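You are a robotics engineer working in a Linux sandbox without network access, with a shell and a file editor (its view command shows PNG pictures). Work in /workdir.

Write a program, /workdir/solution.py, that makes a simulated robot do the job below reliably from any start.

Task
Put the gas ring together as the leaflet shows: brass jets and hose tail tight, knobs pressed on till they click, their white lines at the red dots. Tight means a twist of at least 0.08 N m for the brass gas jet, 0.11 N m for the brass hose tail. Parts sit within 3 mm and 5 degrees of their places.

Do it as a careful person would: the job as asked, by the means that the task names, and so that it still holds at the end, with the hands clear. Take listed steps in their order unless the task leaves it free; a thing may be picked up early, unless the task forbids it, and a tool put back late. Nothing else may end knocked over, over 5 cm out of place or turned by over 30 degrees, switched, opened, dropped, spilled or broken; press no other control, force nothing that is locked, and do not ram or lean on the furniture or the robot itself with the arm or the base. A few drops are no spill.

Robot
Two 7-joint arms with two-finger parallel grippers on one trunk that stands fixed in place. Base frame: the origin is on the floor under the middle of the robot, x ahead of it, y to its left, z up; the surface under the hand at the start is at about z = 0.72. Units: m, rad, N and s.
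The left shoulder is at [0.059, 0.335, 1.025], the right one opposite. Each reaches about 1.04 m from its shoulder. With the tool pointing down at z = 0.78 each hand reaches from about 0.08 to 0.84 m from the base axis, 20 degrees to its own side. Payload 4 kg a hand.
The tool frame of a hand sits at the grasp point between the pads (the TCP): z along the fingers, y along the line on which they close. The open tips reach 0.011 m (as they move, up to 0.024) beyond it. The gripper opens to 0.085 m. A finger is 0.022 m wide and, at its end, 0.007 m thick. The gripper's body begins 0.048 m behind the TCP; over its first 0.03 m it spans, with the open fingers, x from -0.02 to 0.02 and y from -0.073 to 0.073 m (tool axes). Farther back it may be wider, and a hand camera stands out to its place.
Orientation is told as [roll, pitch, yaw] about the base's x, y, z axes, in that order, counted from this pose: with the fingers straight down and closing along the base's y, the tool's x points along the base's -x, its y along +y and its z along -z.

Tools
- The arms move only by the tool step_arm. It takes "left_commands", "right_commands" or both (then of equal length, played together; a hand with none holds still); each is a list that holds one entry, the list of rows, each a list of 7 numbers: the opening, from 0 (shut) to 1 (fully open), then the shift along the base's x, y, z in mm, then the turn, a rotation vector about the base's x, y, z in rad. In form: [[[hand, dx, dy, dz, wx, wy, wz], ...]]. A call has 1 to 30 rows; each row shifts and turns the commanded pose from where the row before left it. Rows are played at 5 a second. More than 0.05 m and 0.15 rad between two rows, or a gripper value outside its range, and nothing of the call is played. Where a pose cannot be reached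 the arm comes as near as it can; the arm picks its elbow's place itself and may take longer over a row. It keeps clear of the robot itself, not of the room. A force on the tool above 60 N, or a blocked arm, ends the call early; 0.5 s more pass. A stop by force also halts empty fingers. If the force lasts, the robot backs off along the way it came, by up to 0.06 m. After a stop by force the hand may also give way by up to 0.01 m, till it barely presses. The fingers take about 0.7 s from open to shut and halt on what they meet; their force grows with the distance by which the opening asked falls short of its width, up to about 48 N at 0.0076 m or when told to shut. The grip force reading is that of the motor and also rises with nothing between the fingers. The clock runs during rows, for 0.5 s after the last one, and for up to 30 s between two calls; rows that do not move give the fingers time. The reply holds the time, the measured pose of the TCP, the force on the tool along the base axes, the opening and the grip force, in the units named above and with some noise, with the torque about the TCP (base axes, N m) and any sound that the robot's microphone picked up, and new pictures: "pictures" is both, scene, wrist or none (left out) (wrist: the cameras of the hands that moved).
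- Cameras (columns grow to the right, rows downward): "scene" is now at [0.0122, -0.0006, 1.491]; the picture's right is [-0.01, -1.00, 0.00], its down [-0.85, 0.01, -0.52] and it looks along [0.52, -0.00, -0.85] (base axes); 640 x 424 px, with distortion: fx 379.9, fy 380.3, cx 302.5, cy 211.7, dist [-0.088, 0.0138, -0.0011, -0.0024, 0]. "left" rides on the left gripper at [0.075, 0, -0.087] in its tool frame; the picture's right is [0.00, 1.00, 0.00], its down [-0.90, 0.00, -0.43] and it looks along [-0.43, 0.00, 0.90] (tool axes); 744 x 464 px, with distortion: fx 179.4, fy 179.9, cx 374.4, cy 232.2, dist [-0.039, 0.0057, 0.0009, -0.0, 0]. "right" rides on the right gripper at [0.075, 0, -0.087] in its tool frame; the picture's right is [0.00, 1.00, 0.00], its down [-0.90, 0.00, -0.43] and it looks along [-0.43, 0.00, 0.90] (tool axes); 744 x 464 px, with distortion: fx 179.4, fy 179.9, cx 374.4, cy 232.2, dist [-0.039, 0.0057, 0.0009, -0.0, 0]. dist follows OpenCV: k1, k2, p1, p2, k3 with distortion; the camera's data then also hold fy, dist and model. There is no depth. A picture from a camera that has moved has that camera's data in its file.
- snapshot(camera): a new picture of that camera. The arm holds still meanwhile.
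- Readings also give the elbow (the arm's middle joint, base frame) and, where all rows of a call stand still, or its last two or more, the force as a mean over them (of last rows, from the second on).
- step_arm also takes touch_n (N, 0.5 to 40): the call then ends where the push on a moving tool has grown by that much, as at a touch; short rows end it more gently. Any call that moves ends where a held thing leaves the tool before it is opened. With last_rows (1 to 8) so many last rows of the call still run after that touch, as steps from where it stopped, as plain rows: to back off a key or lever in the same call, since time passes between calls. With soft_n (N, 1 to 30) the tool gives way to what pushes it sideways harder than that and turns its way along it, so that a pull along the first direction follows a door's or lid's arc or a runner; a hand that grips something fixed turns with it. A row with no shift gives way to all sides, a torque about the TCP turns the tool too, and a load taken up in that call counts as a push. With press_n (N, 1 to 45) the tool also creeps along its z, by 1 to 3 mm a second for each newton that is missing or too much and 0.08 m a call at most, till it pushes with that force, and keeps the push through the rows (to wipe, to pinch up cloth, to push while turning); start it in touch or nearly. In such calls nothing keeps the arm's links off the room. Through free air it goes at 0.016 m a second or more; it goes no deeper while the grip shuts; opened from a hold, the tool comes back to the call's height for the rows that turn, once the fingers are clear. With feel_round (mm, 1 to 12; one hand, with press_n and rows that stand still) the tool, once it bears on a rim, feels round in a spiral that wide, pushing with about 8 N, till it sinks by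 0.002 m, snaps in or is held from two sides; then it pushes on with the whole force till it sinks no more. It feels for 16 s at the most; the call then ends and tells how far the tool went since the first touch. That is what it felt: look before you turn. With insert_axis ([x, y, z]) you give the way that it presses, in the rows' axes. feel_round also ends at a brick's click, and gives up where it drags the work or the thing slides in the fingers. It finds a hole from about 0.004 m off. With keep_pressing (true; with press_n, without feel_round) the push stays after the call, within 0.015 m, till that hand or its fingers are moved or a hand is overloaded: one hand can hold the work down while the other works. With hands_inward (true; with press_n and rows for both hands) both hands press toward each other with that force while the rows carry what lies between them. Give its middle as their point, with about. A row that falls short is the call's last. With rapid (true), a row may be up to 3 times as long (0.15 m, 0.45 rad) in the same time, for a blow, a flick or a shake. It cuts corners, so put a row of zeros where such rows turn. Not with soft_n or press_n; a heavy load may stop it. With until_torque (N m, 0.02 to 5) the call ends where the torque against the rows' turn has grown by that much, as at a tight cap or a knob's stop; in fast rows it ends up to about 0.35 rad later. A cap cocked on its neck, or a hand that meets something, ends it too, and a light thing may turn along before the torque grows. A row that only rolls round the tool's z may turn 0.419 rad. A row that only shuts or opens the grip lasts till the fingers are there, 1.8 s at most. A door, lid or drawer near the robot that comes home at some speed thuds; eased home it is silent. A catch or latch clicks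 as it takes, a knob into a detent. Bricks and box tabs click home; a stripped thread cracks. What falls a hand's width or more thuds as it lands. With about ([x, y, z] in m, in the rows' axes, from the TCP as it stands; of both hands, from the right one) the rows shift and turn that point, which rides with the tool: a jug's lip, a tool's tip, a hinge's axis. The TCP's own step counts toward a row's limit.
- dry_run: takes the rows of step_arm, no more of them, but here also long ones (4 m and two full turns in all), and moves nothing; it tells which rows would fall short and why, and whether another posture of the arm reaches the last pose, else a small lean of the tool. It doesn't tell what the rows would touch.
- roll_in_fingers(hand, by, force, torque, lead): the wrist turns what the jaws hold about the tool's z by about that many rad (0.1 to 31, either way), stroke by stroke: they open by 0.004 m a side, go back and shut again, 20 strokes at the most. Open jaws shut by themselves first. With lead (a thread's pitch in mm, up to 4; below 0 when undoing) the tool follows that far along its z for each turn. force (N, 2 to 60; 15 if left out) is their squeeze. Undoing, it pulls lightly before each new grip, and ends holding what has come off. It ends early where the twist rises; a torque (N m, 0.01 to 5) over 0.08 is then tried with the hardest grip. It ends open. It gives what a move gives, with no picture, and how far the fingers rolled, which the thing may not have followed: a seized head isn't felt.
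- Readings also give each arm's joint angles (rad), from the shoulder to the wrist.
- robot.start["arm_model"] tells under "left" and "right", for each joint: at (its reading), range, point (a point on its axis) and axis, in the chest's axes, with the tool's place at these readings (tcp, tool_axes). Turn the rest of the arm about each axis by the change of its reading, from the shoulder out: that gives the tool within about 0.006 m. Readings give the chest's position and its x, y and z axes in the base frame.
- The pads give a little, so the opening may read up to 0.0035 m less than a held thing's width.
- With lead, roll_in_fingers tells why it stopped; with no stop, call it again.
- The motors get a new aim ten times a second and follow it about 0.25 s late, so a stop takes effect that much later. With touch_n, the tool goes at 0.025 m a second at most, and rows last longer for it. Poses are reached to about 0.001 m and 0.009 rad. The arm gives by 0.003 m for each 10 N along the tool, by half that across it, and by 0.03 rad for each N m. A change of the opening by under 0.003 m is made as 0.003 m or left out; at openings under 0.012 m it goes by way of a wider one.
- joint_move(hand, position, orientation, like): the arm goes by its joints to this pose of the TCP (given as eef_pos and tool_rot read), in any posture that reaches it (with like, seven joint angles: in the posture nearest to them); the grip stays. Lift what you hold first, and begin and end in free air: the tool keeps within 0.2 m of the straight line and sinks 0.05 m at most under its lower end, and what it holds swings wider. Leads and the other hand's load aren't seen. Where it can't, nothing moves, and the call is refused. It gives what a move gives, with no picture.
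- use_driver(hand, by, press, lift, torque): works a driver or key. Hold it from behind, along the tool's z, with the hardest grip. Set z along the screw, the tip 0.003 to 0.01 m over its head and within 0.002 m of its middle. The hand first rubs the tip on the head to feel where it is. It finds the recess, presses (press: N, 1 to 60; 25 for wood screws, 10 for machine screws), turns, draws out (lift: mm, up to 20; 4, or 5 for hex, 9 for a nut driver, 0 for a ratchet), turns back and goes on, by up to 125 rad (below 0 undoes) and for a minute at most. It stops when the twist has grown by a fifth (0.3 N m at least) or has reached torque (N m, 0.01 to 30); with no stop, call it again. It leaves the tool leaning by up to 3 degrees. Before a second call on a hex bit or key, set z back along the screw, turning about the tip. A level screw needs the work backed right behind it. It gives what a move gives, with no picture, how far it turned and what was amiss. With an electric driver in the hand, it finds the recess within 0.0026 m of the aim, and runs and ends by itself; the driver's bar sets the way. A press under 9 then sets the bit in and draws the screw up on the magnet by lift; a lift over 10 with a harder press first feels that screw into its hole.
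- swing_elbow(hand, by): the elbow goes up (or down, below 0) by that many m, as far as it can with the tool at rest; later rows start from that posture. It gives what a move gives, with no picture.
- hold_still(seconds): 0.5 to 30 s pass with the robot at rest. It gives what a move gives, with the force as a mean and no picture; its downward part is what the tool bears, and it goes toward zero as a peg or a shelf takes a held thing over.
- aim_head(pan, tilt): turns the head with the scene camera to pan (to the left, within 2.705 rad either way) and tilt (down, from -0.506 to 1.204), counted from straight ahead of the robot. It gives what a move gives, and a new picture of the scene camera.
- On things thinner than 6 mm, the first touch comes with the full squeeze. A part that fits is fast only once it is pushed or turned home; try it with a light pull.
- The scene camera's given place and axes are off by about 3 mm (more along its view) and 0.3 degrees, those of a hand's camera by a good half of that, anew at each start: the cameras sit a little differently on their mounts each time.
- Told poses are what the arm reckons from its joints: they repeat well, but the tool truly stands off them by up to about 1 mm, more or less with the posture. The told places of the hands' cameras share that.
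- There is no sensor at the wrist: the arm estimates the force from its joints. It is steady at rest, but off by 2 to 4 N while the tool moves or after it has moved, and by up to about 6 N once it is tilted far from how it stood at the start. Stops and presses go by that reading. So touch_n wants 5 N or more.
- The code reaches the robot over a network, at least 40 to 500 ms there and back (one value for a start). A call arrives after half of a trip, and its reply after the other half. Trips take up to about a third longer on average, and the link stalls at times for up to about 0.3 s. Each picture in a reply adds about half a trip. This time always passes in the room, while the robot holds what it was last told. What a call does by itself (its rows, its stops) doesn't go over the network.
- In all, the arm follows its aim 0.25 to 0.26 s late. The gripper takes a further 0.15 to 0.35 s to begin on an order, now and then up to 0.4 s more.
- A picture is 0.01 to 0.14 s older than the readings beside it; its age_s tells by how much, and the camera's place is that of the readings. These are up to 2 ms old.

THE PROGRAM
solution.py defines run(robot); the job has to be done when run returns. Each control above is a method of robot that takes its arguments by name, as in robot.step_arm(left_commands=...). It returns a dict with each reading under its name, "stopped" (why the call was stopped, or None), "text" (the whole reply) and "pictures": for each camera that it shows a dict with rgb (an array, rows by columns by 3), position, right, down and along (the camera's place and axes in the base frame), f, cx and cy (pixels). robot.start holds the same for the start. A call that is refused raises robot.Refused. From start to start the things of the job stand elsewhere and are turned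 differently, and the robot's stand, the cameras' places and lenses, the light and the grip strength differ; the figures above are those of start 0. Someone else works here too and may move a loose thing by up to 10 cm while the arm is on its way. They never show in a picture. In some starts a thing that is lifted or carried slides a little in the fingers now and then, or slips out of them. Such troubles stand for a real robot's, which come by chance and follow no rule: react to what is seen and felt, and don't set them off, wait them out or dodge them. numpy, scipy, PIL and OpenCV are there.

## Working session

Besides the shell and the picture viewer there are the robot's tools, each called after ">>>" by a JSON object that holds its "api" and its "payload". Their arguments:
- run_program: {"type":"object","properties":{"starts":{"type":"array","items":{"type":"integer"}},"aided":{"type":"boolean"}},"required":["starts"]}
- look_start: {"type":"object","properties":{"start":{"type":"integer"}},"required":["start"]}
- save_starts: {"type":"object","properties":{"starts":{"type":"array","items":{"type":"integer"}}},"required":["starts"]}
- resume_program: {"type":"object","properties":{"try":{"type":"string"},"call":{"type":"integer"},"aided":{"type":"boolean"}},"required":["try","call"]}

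Start 0 reads:
clock: 0.0
left_eef_pos: [0.506, 0.1972, 0.9902]
left_tool_rot: [0.0, 0.0, 0.0]
left_contact_force: [0.0, 0.0, 0.0]
left_torque: [0.0, 0.0, 0.0]
left_opening: 0.0852
left_finger_force: 0.0
left_joint angles: [-0.262, 0.579, -0.913, 1.487, 0.466, 1.306, 2.447]
left_elbow: [0.2771, 0.396, 1.3799]
right_eef_pos: [0.4975, -0.219, 0.9917]
right_tool_rot: [0.002, -0.001, -0.002]
right_contact_force: [0.0, 0.0, 0.0]
right_torque: [0.0, 0.0, 0.0]
right_opening: 0.0852
right_finger_force: 0.1
right_joint angles: [-0.358, 0.567, -0.981, 1.532, 0.482, 1.299, 2.459]
right_elbow: [0.265, -0.4151, 1.3822]
chest position: [0.0, 0.0001, 1.025]
chest axes: [[1.0, 0.0, 0.0], [0.0, 1.0, 0.0], [0.0, 0.0, 1.0]]
head pan, tilt: [-0.009, 1.023]
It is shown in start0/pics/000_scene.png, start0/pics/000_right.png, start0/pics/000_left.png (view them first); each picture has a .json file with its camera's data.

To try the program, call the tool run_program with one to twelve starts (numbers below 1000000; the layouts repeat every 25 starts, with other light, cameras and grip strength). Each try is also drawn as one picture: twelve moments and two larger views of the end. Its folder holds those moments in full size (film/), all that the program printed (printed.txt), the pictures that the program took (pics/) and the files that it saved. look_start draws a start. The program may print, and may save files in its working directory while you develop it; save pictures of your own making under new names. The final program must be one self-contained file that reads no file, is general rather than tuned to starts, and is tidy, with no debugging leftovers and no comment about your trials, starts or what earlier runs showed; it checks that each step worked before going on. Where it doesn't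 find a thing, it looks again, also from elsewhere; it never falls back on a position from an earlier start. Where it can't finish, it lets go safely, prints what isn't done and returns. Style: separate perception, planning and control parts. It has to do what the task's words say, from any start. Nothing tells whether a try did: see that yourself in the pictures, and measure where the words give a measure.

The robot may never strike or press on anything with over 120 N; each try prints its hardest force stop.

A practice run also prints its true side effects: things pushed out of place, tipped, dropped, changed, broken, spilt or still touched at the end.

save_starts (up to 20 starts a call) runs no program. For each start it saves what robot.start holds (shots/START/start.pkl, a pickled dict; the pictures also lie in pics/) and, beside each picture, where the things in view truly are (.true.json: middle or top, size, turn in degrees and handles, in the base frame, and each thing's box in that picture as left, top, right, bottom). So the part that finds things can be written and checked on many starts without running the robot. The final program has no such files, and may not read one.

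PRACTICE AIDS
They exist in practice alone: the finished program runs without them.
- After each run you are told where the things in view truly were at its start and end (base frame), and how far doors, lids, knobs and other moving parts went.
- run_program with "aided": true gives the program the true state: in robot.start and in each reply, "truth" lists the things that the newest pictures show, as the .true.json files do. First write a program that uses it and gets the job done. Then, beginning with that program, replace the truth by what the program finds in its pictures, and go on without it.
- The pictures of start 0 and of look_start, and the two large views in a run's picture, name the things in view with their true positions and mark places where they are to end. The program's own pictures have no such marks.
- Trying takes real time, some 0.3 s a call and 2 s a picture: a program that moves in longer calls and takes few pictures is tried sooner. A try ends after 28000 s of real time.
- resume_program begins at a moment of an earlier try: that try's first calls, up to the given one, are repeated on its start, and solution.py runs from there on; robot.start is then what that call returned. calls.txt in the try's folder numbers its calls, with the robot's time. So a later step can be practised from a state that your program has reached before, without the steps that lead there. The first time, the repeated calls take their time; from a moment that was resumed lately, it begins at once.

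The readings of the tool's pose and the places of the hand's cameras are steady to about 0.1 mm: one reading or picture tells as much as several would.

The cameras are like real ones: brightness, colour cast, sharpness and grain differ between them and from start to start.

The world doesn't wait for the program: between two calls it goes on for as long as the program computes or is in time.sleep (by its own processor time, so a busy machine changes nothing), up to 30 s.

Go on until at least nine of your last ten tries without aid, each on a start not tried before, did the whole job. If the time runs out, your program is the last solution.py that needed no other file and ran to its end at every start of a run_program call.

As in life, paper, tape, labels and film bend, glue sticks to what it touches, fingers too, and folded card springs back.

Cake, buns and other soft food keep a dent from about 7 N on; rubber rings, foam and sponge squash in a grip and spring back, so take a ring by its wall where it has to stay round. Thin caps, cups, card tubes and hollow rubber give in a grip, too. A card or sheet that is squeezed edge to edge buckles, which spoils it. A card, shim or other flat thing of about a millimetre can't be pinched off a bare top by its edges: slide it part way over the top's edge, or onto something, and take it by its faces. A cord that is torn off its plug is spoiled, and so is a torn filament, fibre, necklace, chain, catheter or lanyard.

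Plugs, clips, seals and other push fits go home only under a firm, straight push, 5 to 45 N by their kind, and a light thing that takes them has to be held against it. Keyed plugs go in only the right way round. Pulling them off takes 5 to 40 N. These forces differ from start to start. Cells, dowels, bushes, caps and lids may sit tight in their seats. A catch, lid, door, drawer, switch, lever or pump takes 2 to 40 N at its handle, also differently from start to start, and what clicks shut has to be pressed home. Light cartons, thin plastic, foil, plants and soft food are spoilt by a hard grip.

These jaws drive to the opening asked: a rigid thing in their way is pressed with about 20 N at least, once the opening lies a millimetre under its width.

```bash
cd /workdir; ls -laR . | head -50; cat start0/pics/*.json; nproc; python3 -V; pip list 2>/dev/null
```

```text
.:
total 16
drwxr-xr-x  4 agent agent 4096 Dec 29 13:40 .
drwxr-xr-x 22 root  root  4096 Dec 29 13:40 ..
drwxr-xr-x  2 agent agent 4096 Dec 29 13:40 pics
drwxr-xr-x  3 agent agent 4096 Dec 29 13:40 start0

./pics:
total 8
drwxr-xr-x 2 agent agent 4096 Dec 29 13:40 .
drwxr-xr-x 4 agent agent 4096 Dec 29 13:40 ..

./start0:
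total 12
drwxr-xr-x 3 agent agent 4096 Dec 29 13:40 .
drwxr-xr-x 4 agent agent 4096 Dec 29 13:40 ..
drwxr-xr-x 2 agent agent 4096 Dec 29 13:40 pics

./start0/pics:
total 1448
drwxr-xr-x 2 agent agent   4096 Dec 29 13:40 .
drwxr-xr-x 3 agent agent   4096 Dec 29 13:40 ..
-rw-r--r-- 1 agent agent    271 Jan  1  1970 000_left.json
-rw-r--r-- 1 agent agent 516655 Jan  1  1970 000_left.png
-rw-r--r-- 1 agent agent    269 Jan  1  1970 000_right.json
-rw-r--r-- 1 agent agent 536603 Jan  1  1970 000_right.png
-rw-r--r-- 1 agent agent    275 Jan  1  1970 000_scene.json
-rw-r--r-- 1 agent agent 401062 Jan  1  1970 000_scene.png
{"position": [0.4309, 0.1983, 1.0774], "right": [-0.0001, 1.0, 0.0004], "down": [0.9022, -0.0001, 0.4313], "along": [0.4313, 0.0004, -0.9022], "f": 179.4, "cx": 374.4, "cy": 232.2, "fy": 179.9, "dist": [-0.039, 0.0057, 0.0009, -0.0, 0], "model": "radial", "age_s": 0.091}{"position": [0.4223, -0.2195, 1.08], "right": [0.0019, 1.0, 0.0013], "down": [0.9017, -0.0022, 0.4324], "along": [0.4324, 0.0003, -0.9017], "f": 179.4, "cx": 374.4, "cy": 232.2, "fy": 179.9, "dist": [-0.039, 0.0057, 0.0009, -0.0, 0], "model": "radial", "age_s": 0.091}{"position": [0.0122, -0.0006, 1.491], "right": [-0.0084, -1.0, 0.0], "down": [-0.8536, 0.0072, -0.5209], "along": [0.5209, -0.0044, -0.8536], "f": 379.9, "cx": 302.5, "cy": 211.7, "fy": 380.3, "dist": [-0.088, 0.0138, -0.0011, -0.0024, 0], "model": "radial", "age_s": 0.068}2
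Python 3.13.15
```

View /workdir/start0/pics/000_scene.png

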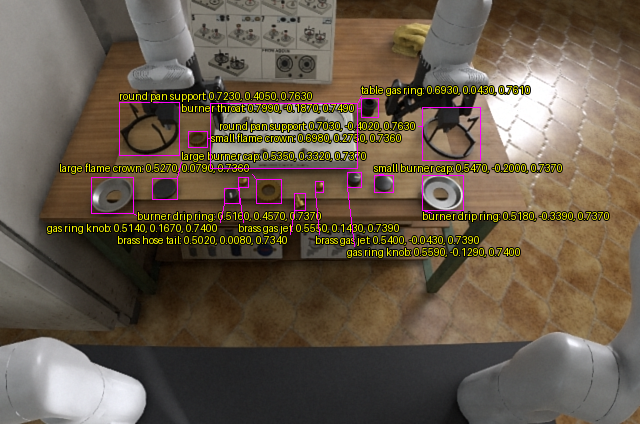

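View /workdir/start0/pics/000_left.png

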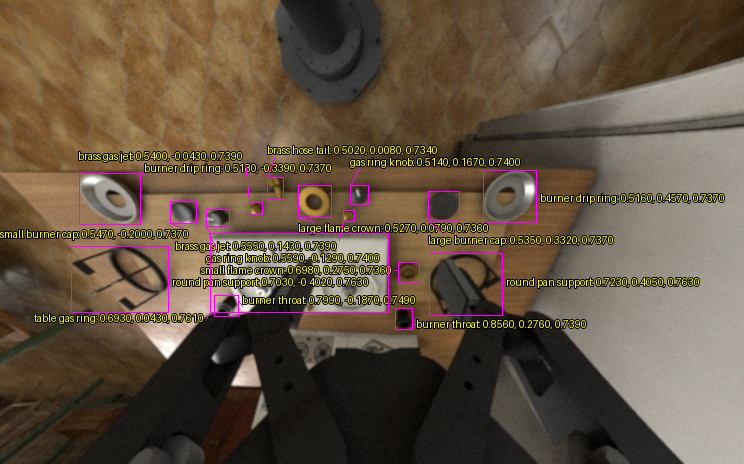

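View /workdir/start0/pics/000_right.png

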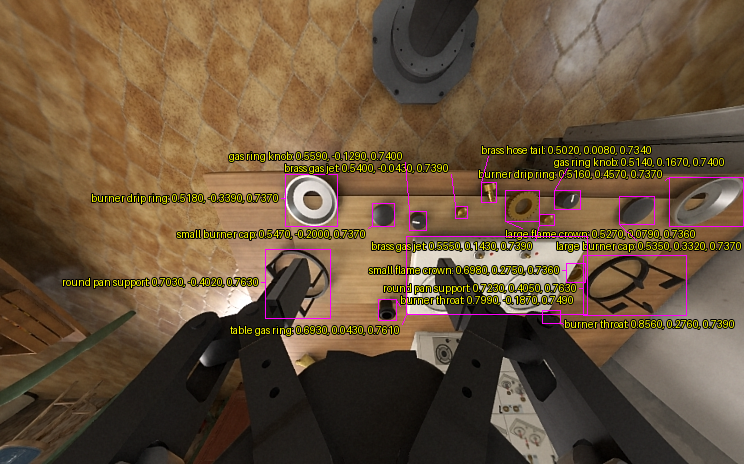

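>>> {"api": "save_starts", "payload": {"starts": [0,1,2,3,4,5,6,7,8,9,10,11]}}

```text
shots/0: start.pkl, pics/000_scene.true.json, pics/000_right.true.json, pics/000_left.true.json
shots/1: start.pkl, pics/000_scene.true.json, pics/000_right.true.json, pics/000_left.true.json
shots/2: start.pkl, pics/000_scene.true.json, pics/000_right.true.json, pics/000_left.true.json
shots/3: start.pkl, pics/000_scene.true.json, pics/000_right.true.json, pics/000_left.true.json
shots/4: start.pkl, pics/000_scene.true.json, pics/000_right.true.json, pics/000_left.true.json
shots/5: start.pkl, pics/000_scene.true.json, pics/000_right.true.json, pics/000_left.true.json
shots/6: start.pkl, pics/000_scene.true.json, pics/000_right.true.json, pics/000_left.true.json
shots/7: start.pkl, pics/000_scene.true.json, pics/000_right.true.json, pics/000_left.true.json
shots/8: start.pkl, pics/000_scene.true.json, pics/000_right.true.json, pics/000_left.true.json
shots/9: start.pkl, pics/000_scene.true.json, pics/000_right.true.json, pics/000_left.true.json
shots/10: start.pkl, pics/000_scene.true.json, pics/000_right.true.json, pics/000_left.true.json
shots/11: start.pkl, pics/000_scene.true.json, pics/000_right.true.json, pics/000_left.true.json
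```

>>> {"api": "look_start", "payload": {"start": 1}}

```text
clock: 0.0
left_eef_pos: [0.4693, 0.2739, 1.0554]
left_tool_rot: [0.002, 0.0, 0.0]
left_contact_force: [0.0, 0.0, 0.0]
left_torque: [0.0, 0.0, 0.0]
left_opening: 0.0853
left_finger_force: 0.0
left_joint angles: [-0.552, 0.421, -1.021, 1.506, 0.361, 1.417, 2.655]
left_elbow: [0.198, 0.424, 1.411]
right_eef_pos: [0.5058, -0.1981, 1.0259]
right_tool_rot: [0.0, 0.002, 0.0]
right_contact_force: [0.0, 0.0, 0.0]
right_torque: [0.0, 0.0, 0.0]
right_opening: 0.0853
right_finger_force: 0.1
right_joint angles: [-0.255, 0.541, -0.904, 1.408, 0.422, 1.396, 2.489]
right_elbow: [0.2641, -0.3909, 1.3879]
chest position: [0.0001, 0.0002, 1.0247]
chest axes: [[1.0, 0.0, 0.0], [0.0, 1.0, 0.0], [0.0, 0.0, 1.0]]
head pan, tilt: [0.103, 0.801]
pictures: runs/002_start1/pics/000_scene.png, runs/002_start1/pics/000_right.png, runs/002_start1/pics/000_left.png
```

```bash
cd /workdir; ls -R shots/0 runs; cat shots/0/pics/000_scene.true.json; python3 -c "
import pickle
d=pickle.load(open('shots/0/start.pkl','rb'))
for k,v in d.items():
    if k=='pictures':
        for c,p in v.items(): print(c,{a:(b if a!='rgb' else b.shape) for a,b in p.items()})
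    else: print(k,repr(v))
import cv2, scipy, numpy, PIL; print(cv2.__version__, scipy.__version__, numpy.__version__)
"; python3 -c "help('modules')" 2>/dev/null | tail -80; free -g; df -h .; which gcc g++ cc
```

```text
runs:
002_start1

runs/002_start1:
pics

runs/002_start1/pics:
000_left.json
000_left.png
000_right.json
000_right.png
000_scene.json
000_scene.png

shots/0:
pics
start.pkl

shots/0/pics:
000_left.json
000_left.png
000_left.true.json
000_right.json
000_right.png
000_right.true.json
000_scene.json
000_scene.png
000_scene.true.json
{"time_s": 0.0, "things": [{"name": "burner drip ring", "centre": [0.516, 0.457, 0.737], "size": [0.1, 0.1, 0.015], "yaw": -20.0, "tilt": 0, "foot_top_z": [0.73, 0.745], "box": [91, 177, 133, 213]}, {"name": "burner throat", "centre": [0.856, 0.276, 0.739], "size": [0.046, 0.046, 0.038], "yaw": 90.0, "tilt": 0, "foot_top_z": [0.72, 0.758]}, {"name": "large flame crown", "centre": [0.527, 0.079, 0.736], "size": [0.06, 0.06, 0.012], "yaw": 5.0, "tilt": 0, "foot_top_z": [0.73, 0.742], "box": [256, 179, 281, 203]}, {"name": "large burner cap", "centre": [0.535, 0.332, 0.737], "size": [0.058, 0.058, 0.015], "yaw": -36.0, "tilt": 0, "foot_top_z": [0.73, 0.745], "box": [152, 178, 177, 199]}, {"name": "round pan support", "centre": [0.723, 0.405, 0.763], "size": [0.144, 0.144, 0.066], "yaw": -90.0, "tilt": 0, "foot_top_z": [0.73, 0.796], "box": [119, 102, 179, 155]}, {"name": "burner drip ring", "centre": [0.518, -0.339, 0.737], "size": [0.1, 0.1, 0.015], "yaw": 71.0, "tilt": 0, "foot_top_z": [0.73, 0.745], "box": [422, 175, 463, 210]}, {"name": "burner throat", "centre": [0.799, -0.187, 0.749], "size": [0.046, 0.046, 0.038], "yaw": -136.0, "tilt": 0, "foot_top_z": [0.73, 0.768], "box": [361, 98, 378, 117]}, {"name": "small flame crown",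 "centre": [0.698, 0.275, 0.736], "size": [0.047, 0.047, 0.012], "yaw": 5.0, "tilt": 0, "foot_top_z": [0.73, 0.742], "box": [188, 131, 207, 147]}, {"name": "small burner cap", "centre": [0.547, -0.2, 0.737], "size": [0.045, 0.045, 0.015], "yaw": -64.0, "tilt": 0, "foot_top_z": [0.73, 0.745], "box": [374, 175, 393, 192]}, {"name": "round pan support", "centre": [0.703, -0.402, 0.763], "size": [0.144, 0.144, 0.066], "yaw": -21.0, "tilt": 8, "foot_top_z": [0.717, 0.808], "box": [422, 107, 480, 160]}, {"name": "brass gas jet", "centre": [0.555, 0.143, 0.739], "size": [0.019, 0.019, 0.018], "yaw": -1.0, "tilt": 0, "foot_top_z": [0.73, 0.748], "box": [238, 177, 248, 187]}, {"name": "gas ring knob", "centre": [0.514, 0.167, 0.74], "size": [0.033, 0.033, 0.02], "yaw": 12.0, "tilt": 0, "foot_top_z": [0.73, 0.75], "box": [224, 188, 239, 203]}, {"name": "brass gas jet", "centre": [0.54, -0.043, 0.739], "size": [0.019, 0.019, 0.018], "yaw": 0.0, "tilt": 0, "foot_top_z": [0.73, 0.748], "box": [315, 181, 323, 192]}, {"name": "gas ring knob", "centre": [0.559, -0.129, 0.74], "size": [0.033, 0.033, 0.02], "yaw": 81.0, "tilt": 0, "foot_top_z": [0.73, 0.75], "box": [347, 172, 361, 187]}, {"name": "brass hose tail", "centre": [0.502, 0.008, 0.734], "size": [0.022, 0.022, 0.036], "yaw": 138.0, "tilt": 78, "foot_top_z": [0.716, 0.752], "box": [294, 193, 305, 210]}, {"name": "table gas ring", "centre": [0.693, 0.043, 0.761], "size": [0.36, 0.204, 0.063], "yaw": -90.0, "tilt": 0, "foot_top_z": [0.73, 0.793], "box": [210, 103, 357, 168]}]}stopped None
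text 'clock: 0.0\nleft_eef_pos: [0.506, 0.1972, 0.9902]\nleft_tool_rot: [0.0, 0.0, 0.0]\nleft_contact_force: [0.0, 0.0, 0.0]\nleft_torque: [0.0, 0.0, 0.0]\nleft_opening: 0.0852\nleft_finger_force: 0.0\nleft_joint angles: [-0.262, 0.579, -0.913, 1.487, 0.466, 1.306, 2.447]\nleft_elbow: [0.2771, 0.396, 1.3799]\nright_eef_pos: [0.4975, -0.219, 0.9917]\nright_tool_rot: [0.002, -0.001, -0.002]\nright_contact_force: [0.0, 0.0, 0.0]\nright_torque: [0.0, 0.0, 0.0]\nright_opening: 0.0852\nright_finger_force: 0.1\nright_joint angles: [-0.358, 0.567, -0.981, 1.532, 0.482, 1.299, 2.459]\nright_elbow: [0.265, -0.4151, 1.3822]\nchest position: [0.0, 0.0001, 1.025]\nchest axes: [[1.0, 0.0, 0.0], [0.0, 1.0, 0.0], [0.0, 0.0, 1.0]]\nhead pan, tilt: [-0.009, 1.023]'
clock 0.0
left_eef_pos [0.506, 0.1972, 0.9902]
left_tool_rot [0.0, 0.0, 0.0]
left_contact_force [0.0, 0.0, 0.0]
left_torque [0.0, 0.0, 0.0]
left_opening 0.0852
left_finger_force 0.0
left_joint angles [-0.262, 0.579, -0.913, 1.487, 0.466, 1.306, 2.447]
left_elbow [0.2771, 0.396, 1.3799]
right_eef_pos [0.4975, -0.219, 0.9917]
right_tool_rot [0.002, -0.001, -0.002]
right_contact_force [0.0, 0.0, 0.0]
right_torque [0.0, 0.0, 0.0]
right_opening 0.0852
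right_finger_force 0.1
right_joint angles [-0.358, 0.567, -0.981, 1.532, 0.482, 1.299, 2.459]
right_elbow [0.265, -0.4151, 1.3822]
chest position [0.0, 0.0001, 1.025]
chest axes [[1.0, 0.0, 0.0], [0.0, 1.0, 0.0], [0.0, 0.0, 1.0]]
head pan, tilt [-0.009, 1.023]
scene {'position': array([ 1.220e-02, -6.000e-04,  1.491e+00]), 'right': array([-0.0084, -1.    ,  0.    ]), 'down': array([-0.8536,  0.0072, -0.5209]), 'along': array([ 0.5209, -0.0044, -0.8536]), 'f': 379.9, 'cx': 302.5, 'cy': 211.7, 'fy': 380.3, 'dist': array([-0.088 ,  0.0138, -0.0011, -0.0024,  0.    ]), 'model': 'radial', 'age_s': 0.068, 'rgb': (424, 640, 3)}
right {'position': array([ 0.4223, -0.2195,  1.08  ]), 'right': array([0.0019, 1.    , 0.0013]), 'down': array([ 0.9017, -0.0022,  0.4324]), 'along': array([ 4.324e-01,  3.000e-04, -9.017e-01]), 'f': 179.4, 'cx': 374.4, 'cy': 232.2, 'fy': 179.9, 'dist': array([-0.039 ,  0.0057,  0.0009, -0.    ,  0.    ]), 'model': 'radial', 'age_s': 0.091, 'rgb': (464, 744, 3)}
left {'position': array([0.4309, 0.1983, 1.0774]), 'right': array([-1.e-04,  1.e+00,  4.e-04]), 'down': array([ 9.022e-01, -1.000e-04,  4.313e-01]), 'along': array([ 4.313e-01,  4.000e-04, -9.022e-01]), 'f': 179.4, 'cx': 374.4, 'cy': 232.2, 'fy': 179.9, 'dist': array([-0.039 ,  0.0057,  0.0009, -0.    ,  0.    ]), 'model': 'radial', 'age_s': 0.091, 'rgb': (464, 744, 3)}
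arm_model {'left': {'at': [-0.26215, 0.57997, -0.91298, 1.48615, 0.46653, 1.30516, 2.44643], 'range': [[-3.05433, 3.05433], [-2.19911, 2.19911], [-3.05433, 3.05433], [0.03491, 2.53073], [-3.05433, 3.05433], [-2.04204, 2.04204], [-3.05433, 3.05433]], 'point': [[0.06, 0.33, -0.1284], [0.0586, 0.3352, 0.0], [0.1683, 0.3712, 0.176], [0.2766, 0.3962, 0.3547], [0.428, 0.2627, 0.3026], [0.5064, 0.1972, 0.2748], [0.5063, 0.1971, 0.1073]], 'axis': [[0.0, 0.0, -1.0], [-0.2592, 0.9658, 0.0], [0.5293, 0.142, 0.8365], [0.4808, 0.7621, -0.4336], [0.7413, -0.6174, -0.2632], [0.6401, 0.7683, 0.0003], [-0.0003, 0.0007, -1.0]], 'slides': [False, False, False, False, False, False, False], 'tcp': [0.5062, 0.1972, -0.0347], 'tool_axes': [[-1.0, -0.0006, 0.0003], [-0.0006, 1.0, 0.0007], [-0.0003, 0.0007, -1.0]]}, 'right': {'at': [-0.35779, 0.5681, -0.9807, 1.53257, 0.48154, 1.29852, 2.45969], 'range': [[-3.05433, 3.05433], [-2.19911, 2.19911], [-3.05433, 3.05433], [0.03491, 2.53073], [-3.05433, 3.05433], [-2.04204, 2.04204], [-3.05433, 3.05433]], 'point': [[0.06, -0.33, -0.1284], [0.0581, -0.335, 0.0], [0.1619, -0.3806, 0.1773], [0.265, -0.4154, 0.3575], [0.4182, -0.2841, 0.3047], [0.4974, -0.2198, 0.2764], [0.4975, -0.2193, 0.109]], 'axis': [[0.0, 0.0, 1.0], [0.3502, 0.9367, 0.0], [-0.5039, 0.1884, -0.843], [-0.4611, 0.7665, 0.447], [-0.749, -0.6063, 0.267], [-0.629, 0.7774, 0.0008], [-0.0011, -0.0019, 1.0]], 'slides': [False, False, False, False, False, False, False], 'tcp': [0.4976, -0.219, -0.0331], 'tool_axes': [[-1.0, 0.0016, -0.0011], [0.0016, 1.0, 0.0019], [0.0011, 0.0019, -1.0]]}}
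4.12.0 1.16.1 2.3.5
__future__          _string             fileinput           resource
__hello__           _strptime           fnmatch             rlcompleter
__phello__          _struct             fractions           robot_link
_abc                _suggestions        fsspec              runpy
_aix_support        _symtable           ftplib              sched
_android_support    _sysconfig          functools           scipy
_apple_support      _sysconfigdata__linux_x86_64-linux-gnu gc                  secrets
_ast                _testbuffer         genericpath         select
_asyncio            _testcapi           getopt              selectors
_bisect             _testclinic         getpass             shelve
_blake2             _testclinic_limited gettext             shlex
_bz2                _testexternalinspection glfw                shutil
_codecs             _testimportmultiple glob                signal
_codecs_cn          _testinternalcapi   graphlib            site
_codecs_hk          _testlimitedcapi    grp                 smtplib
_codecs_iso2022     _testmultiphase     gzip                socket
_codecs_jp          _testsinglephase    hashlib             socketserver
_codecs_kr          _thread             heapq               sqlite3
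_codecs_tw          _threading_local    hmac                sre_compile
_collections        _tokenize           html                sre_constants
_collections_abc    _tracemalloc        http                sre_parse
_colorize           _typing             idlelib             ssl
_compat_pickle      _uuid               imaplib             stat
_compression        _warnings           importlib           statistics
_contextvars        _weakref            importlib_resources string
_csv                _weakrefset         inspect             stringprep
_ctypes             _xxtestfuzz         io                  struct
_ctypes_test        _zoneinfo           ipaddress           subprocess
_curses             abc                 itertools           symtable
_curses_panel       absl                json                sys
_datetime           antigravity         keyword             sysconfig
_dbm                argparse            linecache           syslog
_decimal            array               locale              tabnanny
_elementtree        ast                 logging             tarfile
_functools          asyncio             lzma                tempfile
_gdbm               atexit              mailbox             termios
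_hashlib            base64              marshal             test
_heapq              bdb                 math                textwrap
_imp                binascii            mimetypes           this
_interpchannels     bisect              mmap                threading
_interpqueues       builtins            modulefinder        time
_interpreters       bz2                 mujoco              timeit
_io                 cProfile            multiprocessing     tkinter
_ios_support        calendar            netrc               token
_json               cmath               ntpath              tokenize
_locale             cmd                 nturl2path          tomllib
_lsprof             code                numbers             trace
_lzma               codecs              numpy               traceback
_markupbase         codeop              opcode              tracemalloc
_md5                collections         operator            tty
_multibytecodec     colorsys            optparse            turtle
_multiprocessing    compileall          os                  turtledemo
_opcode             concurrent          pathlib             types
_opcode_metadata    configparser        pdb                 typing
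_operator           contextlib          pickle              typing_extensions
_osx_support        contextvars         pickletools         unicodedata
_pickle             copy                pkgutil             unittest
_posixshmem         copyreg             platform            urllib
_posixsubprocess    csv                 plistlib            uuid
_py_abc             ctypes              poplib              venv
_pydatetime         curses              posix               warnings
_pydecimal          cv2                 posixpath           wave
_pyio               dataclasses         pprint              weakref
_pylong             datetime            profile             webbrowser
_pyrepl             dbm                 pstats              wsgiref
_queue              decimal             pty                 xml
_random             difflib             pwd                 xmlrpc
_sha1               dis                 py_compile          xxlimited
_sha2               doctest             pyclbr              xxlimited_35
_sha3               email               pydoc               xxsubtype
_signal             encodings           pydoc_data          zipapp
_sitebuiltins       ensurepip           pyexpat             zipfile
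_socket             enum                queue               zipimport
_sqlite3            errno               quopri              zipp
_sre                etils               random              zlib
_ssl                faulthandler        re                  zoneinfo

Enter any module name to get more help.  Or, type "modules spam" to search
for modules whose name or summary contain the string "spam".

               total        used        free      shared  buff/cache   available
Mem:               3           0           3           0           0           3
Swap:              0           0           0
Filesystem      Size  Used Avail Use% Mounted on
/dev/vda        252G  1.4G   80G   2% /which: no gcc in (/usr/local/sbin:/usr/local/bin:/usr/sbin:/usr/bin:/sbin:/bin)
which: no g++ in (/usr/local/sbin:/usr/local/bin:/usr/sbin:/usr/bin:/sbin:/bin)
which: no cc in (/usr/local/sbin:/usr/local/bin:/usr/sbin:/usr/bin:/sbin:/bin)
```

View /workdir/runs/002_start1/pics/000_scene.png

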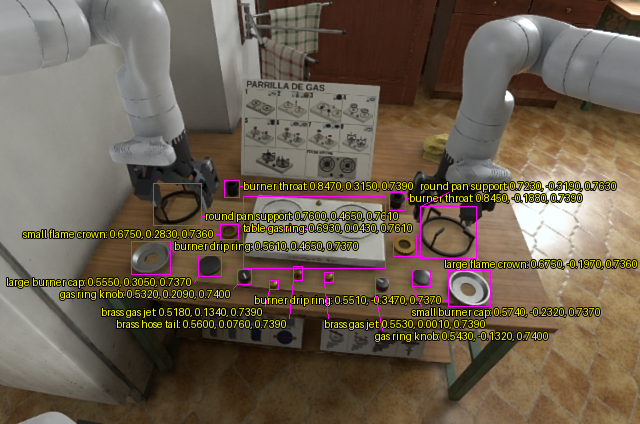

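```bash
cd /workdir; mkdir -p dev/v; cat > dev/util.py <<'E'
import cv2, numpy as np, json, pickle, glob, os
def crop(path,box,s,out):
    im=cv2.imread(path); x0,y0,x1,y1=box
    c=cv2.resize(im[y0:y1,x0:x1],None,fx=s,fy=s,interpolation=cv2.INTER_CUBIC); cv2.imwrite(out,c)
def grid(ims,n,out):
    h=max(i.shape[0] for i in ims); w=max(i.shape[1] for i in ims)
    rows=(len(ims)+n-1)//n
    G=np.zeros((rows*h,n*w,3),np.uint8)
    for k,i in enumerate(ims):
        if i.ndim==2: i=cv2.cvtColor(i,cv2.COLOR_GRAY2BGR)
        G[k//n*h:k//n*h+i.shape[0],k%n*w:k%n*w+i.shape[1]]=i
    cv2.imwrite(out,G)
E
python3 -c "
import sys; sys.path.insert(0,'dev')
from util import *
crop('shots/1/pics/000_scene.png',(110,60,520,330),4,'dev/v/a.png')
grid([cv2.imread(f'shots/{i}/pics/000_scene.png') for i in range(12)],3,'dev/v/b.png')
"
```

```text
(no output)
```

View /workdir/dev/v/a.png

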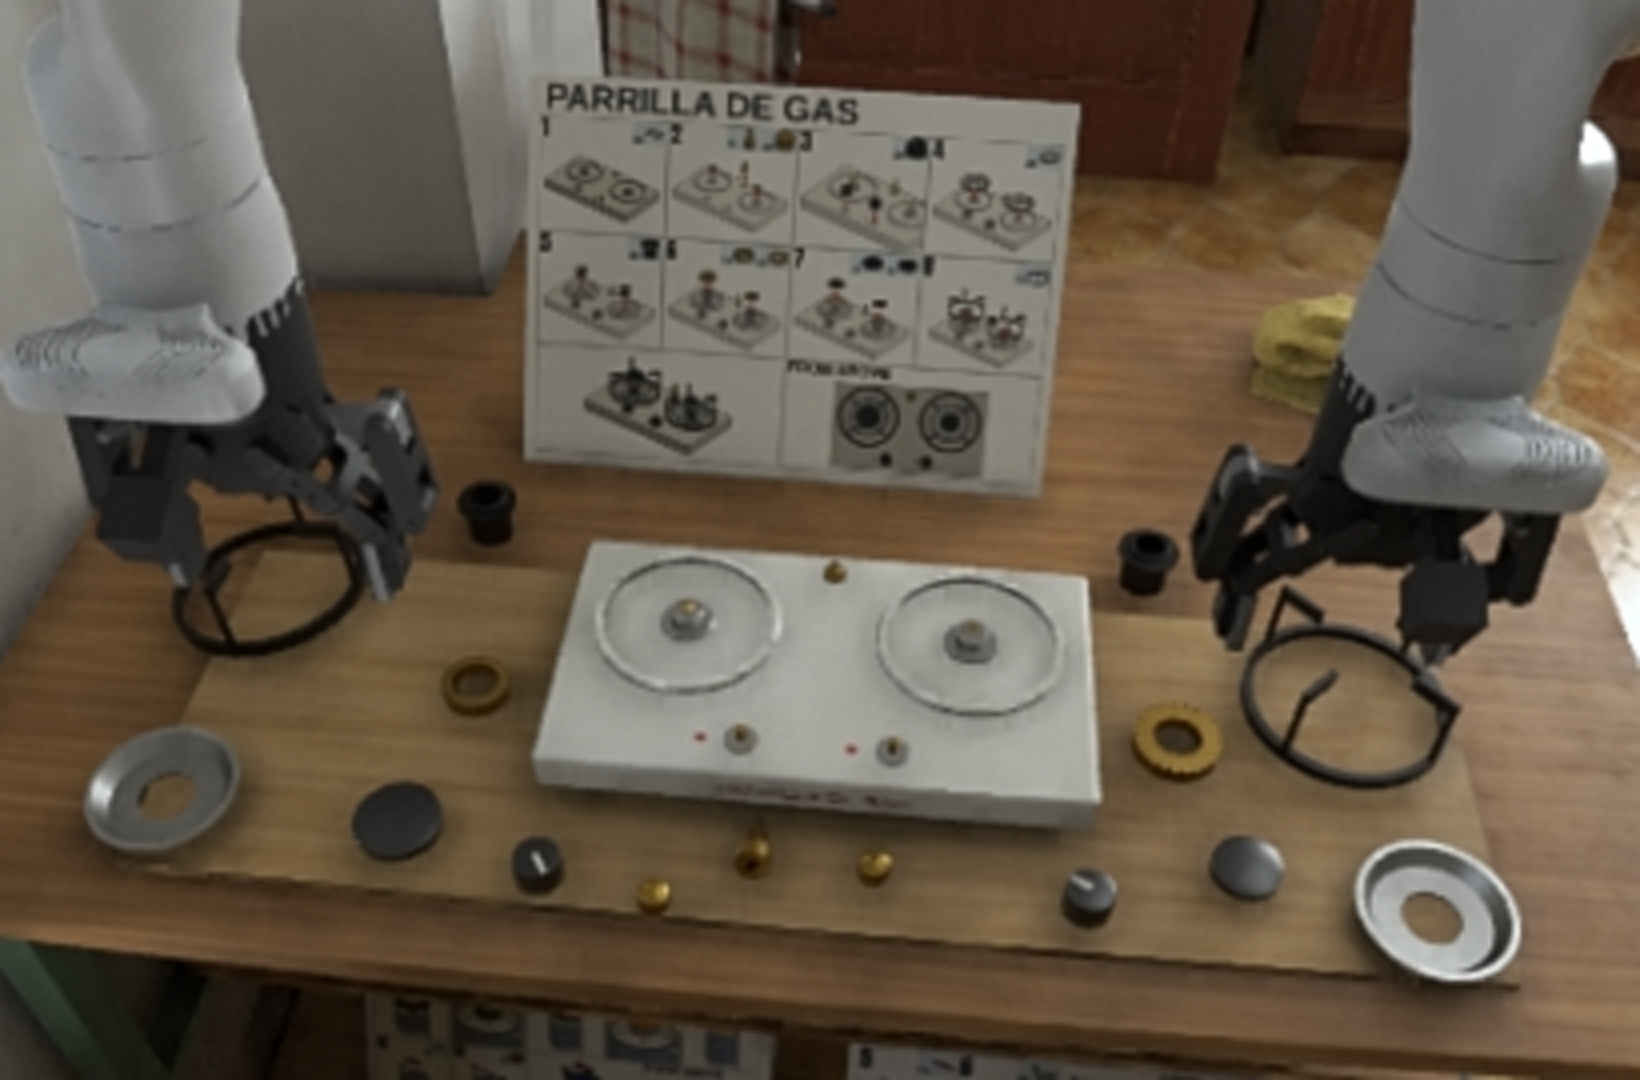

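View /workdir/dev/v/b.png

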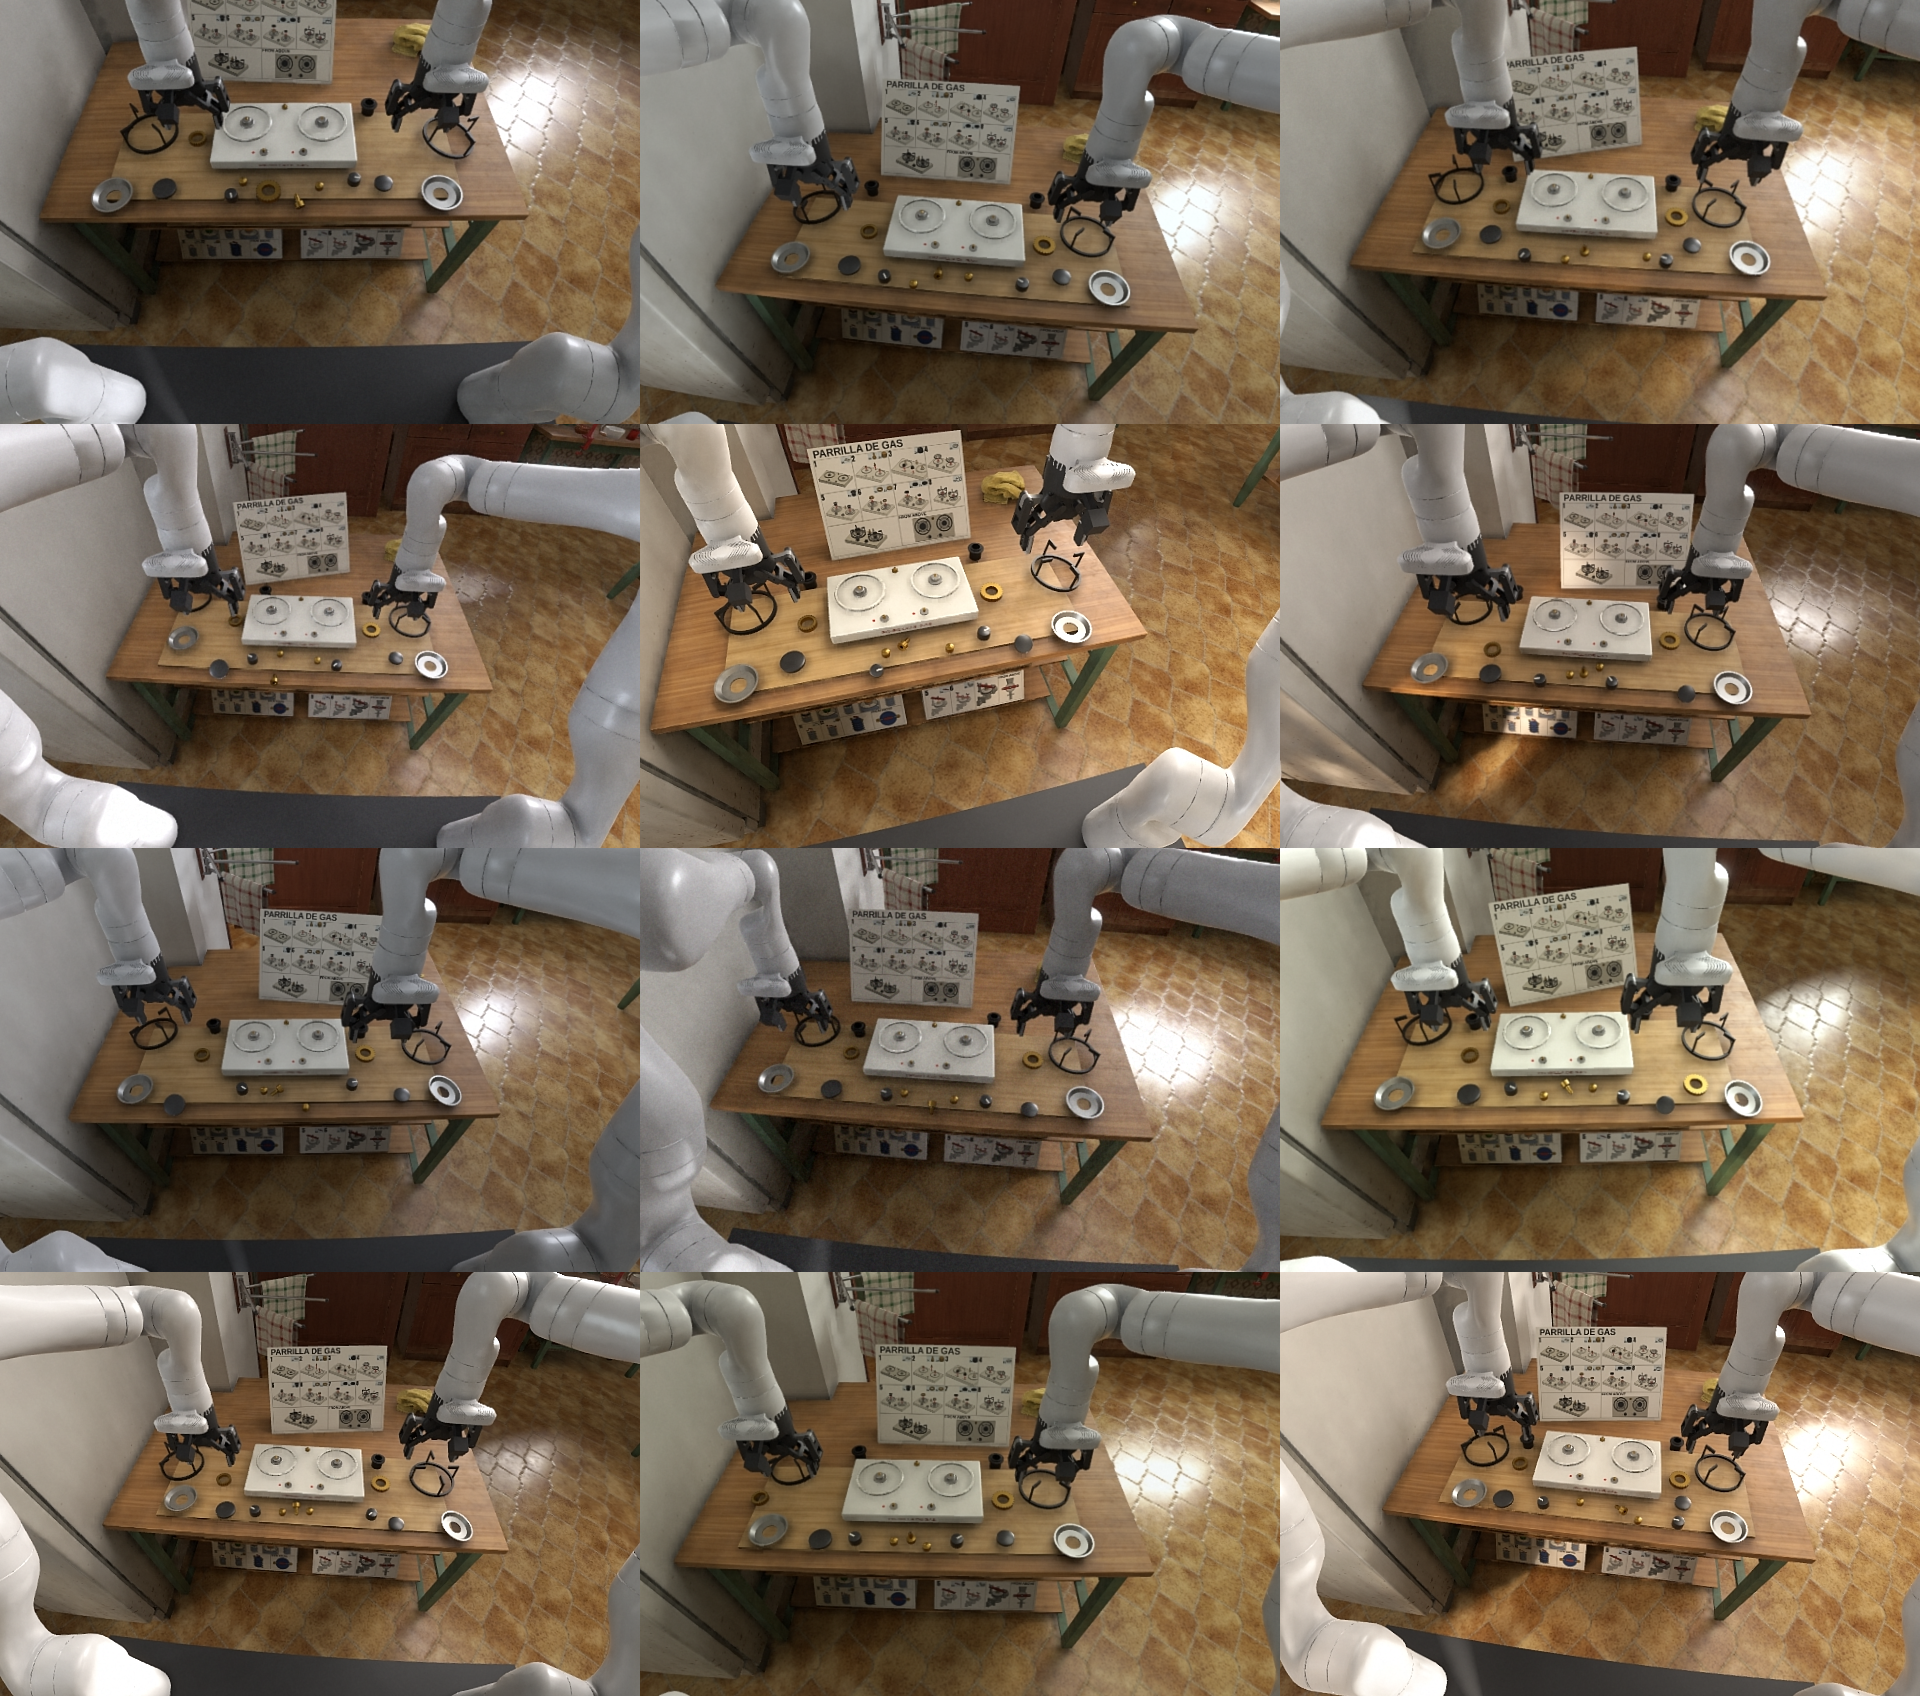

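>>> {"api": "save_starts", "payload": {"starts": [12,13,14,15,16,17,18,19,20,21,22,23,24,25,26,27]}}

```text
shots/12: start.pkl, pics/000_scene.true.json, pics/000_right.true.json, pics/000_left.true.json
shots/13: start.pkl, pics/000_scene.true.json, pics/000_right.true.json, pics/000_left.true.json
shots/14: start.pkl, pics/000_scene.true.json, pics/000_right.true.json, pics/000_left.true.json
shots/15: start.pkl, pics/000_scene.true.json, pics/000_right.true.json, pics/000_left.true.json
shots/16: start.pkl, pics/000_scene.true.json, pics/000_right.true.json, pics/000_left.true.json
shots/17: start.pkl, pics/000_scene.true.json, pics/000_right.true.json, pics/000_left.true.json
shots/18: start.pkl, pics/000_scene.true.json, pics/000_right.true.json, pics/000_left.true.json
shots/19: start.pkl, pics/000_scene.true.json, pics/000_right.true.json, pics/000_left.true.json
shots/20: start.pkl, pics/000_scene.true.json, pics/000_right.true.json, pics/000_left.true.json
shots/21: start.pkl, pics/000_scene.true.json, pics/000_right.true.json, pics/000_left.true.json
shots/22: start.pkl, pics/000_scene.true.json, pics/000_right.true.json, pics/000_left.true.json
shots/23: start.pkl, pics/000_scene.true.json, pics/000_right.true.json, pics/000_left.true.json
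shots/24: start.pkl, pics/000_scene.true.json, pics/000_right.true.json, pics/000_left.true.json
shots/25: start.pkl, pics/000_scene.true.json, pics/000_right.true.json, pics/000_left.true.json
shots/26: start.pkl, pics/000_scene.true.json, pics/000_right.true.json, pics/000_left.true.json
shots/27: start.pkl, pics/000_scene.true.json, pics/000_right.true.json, pics/000_left.true.json
```

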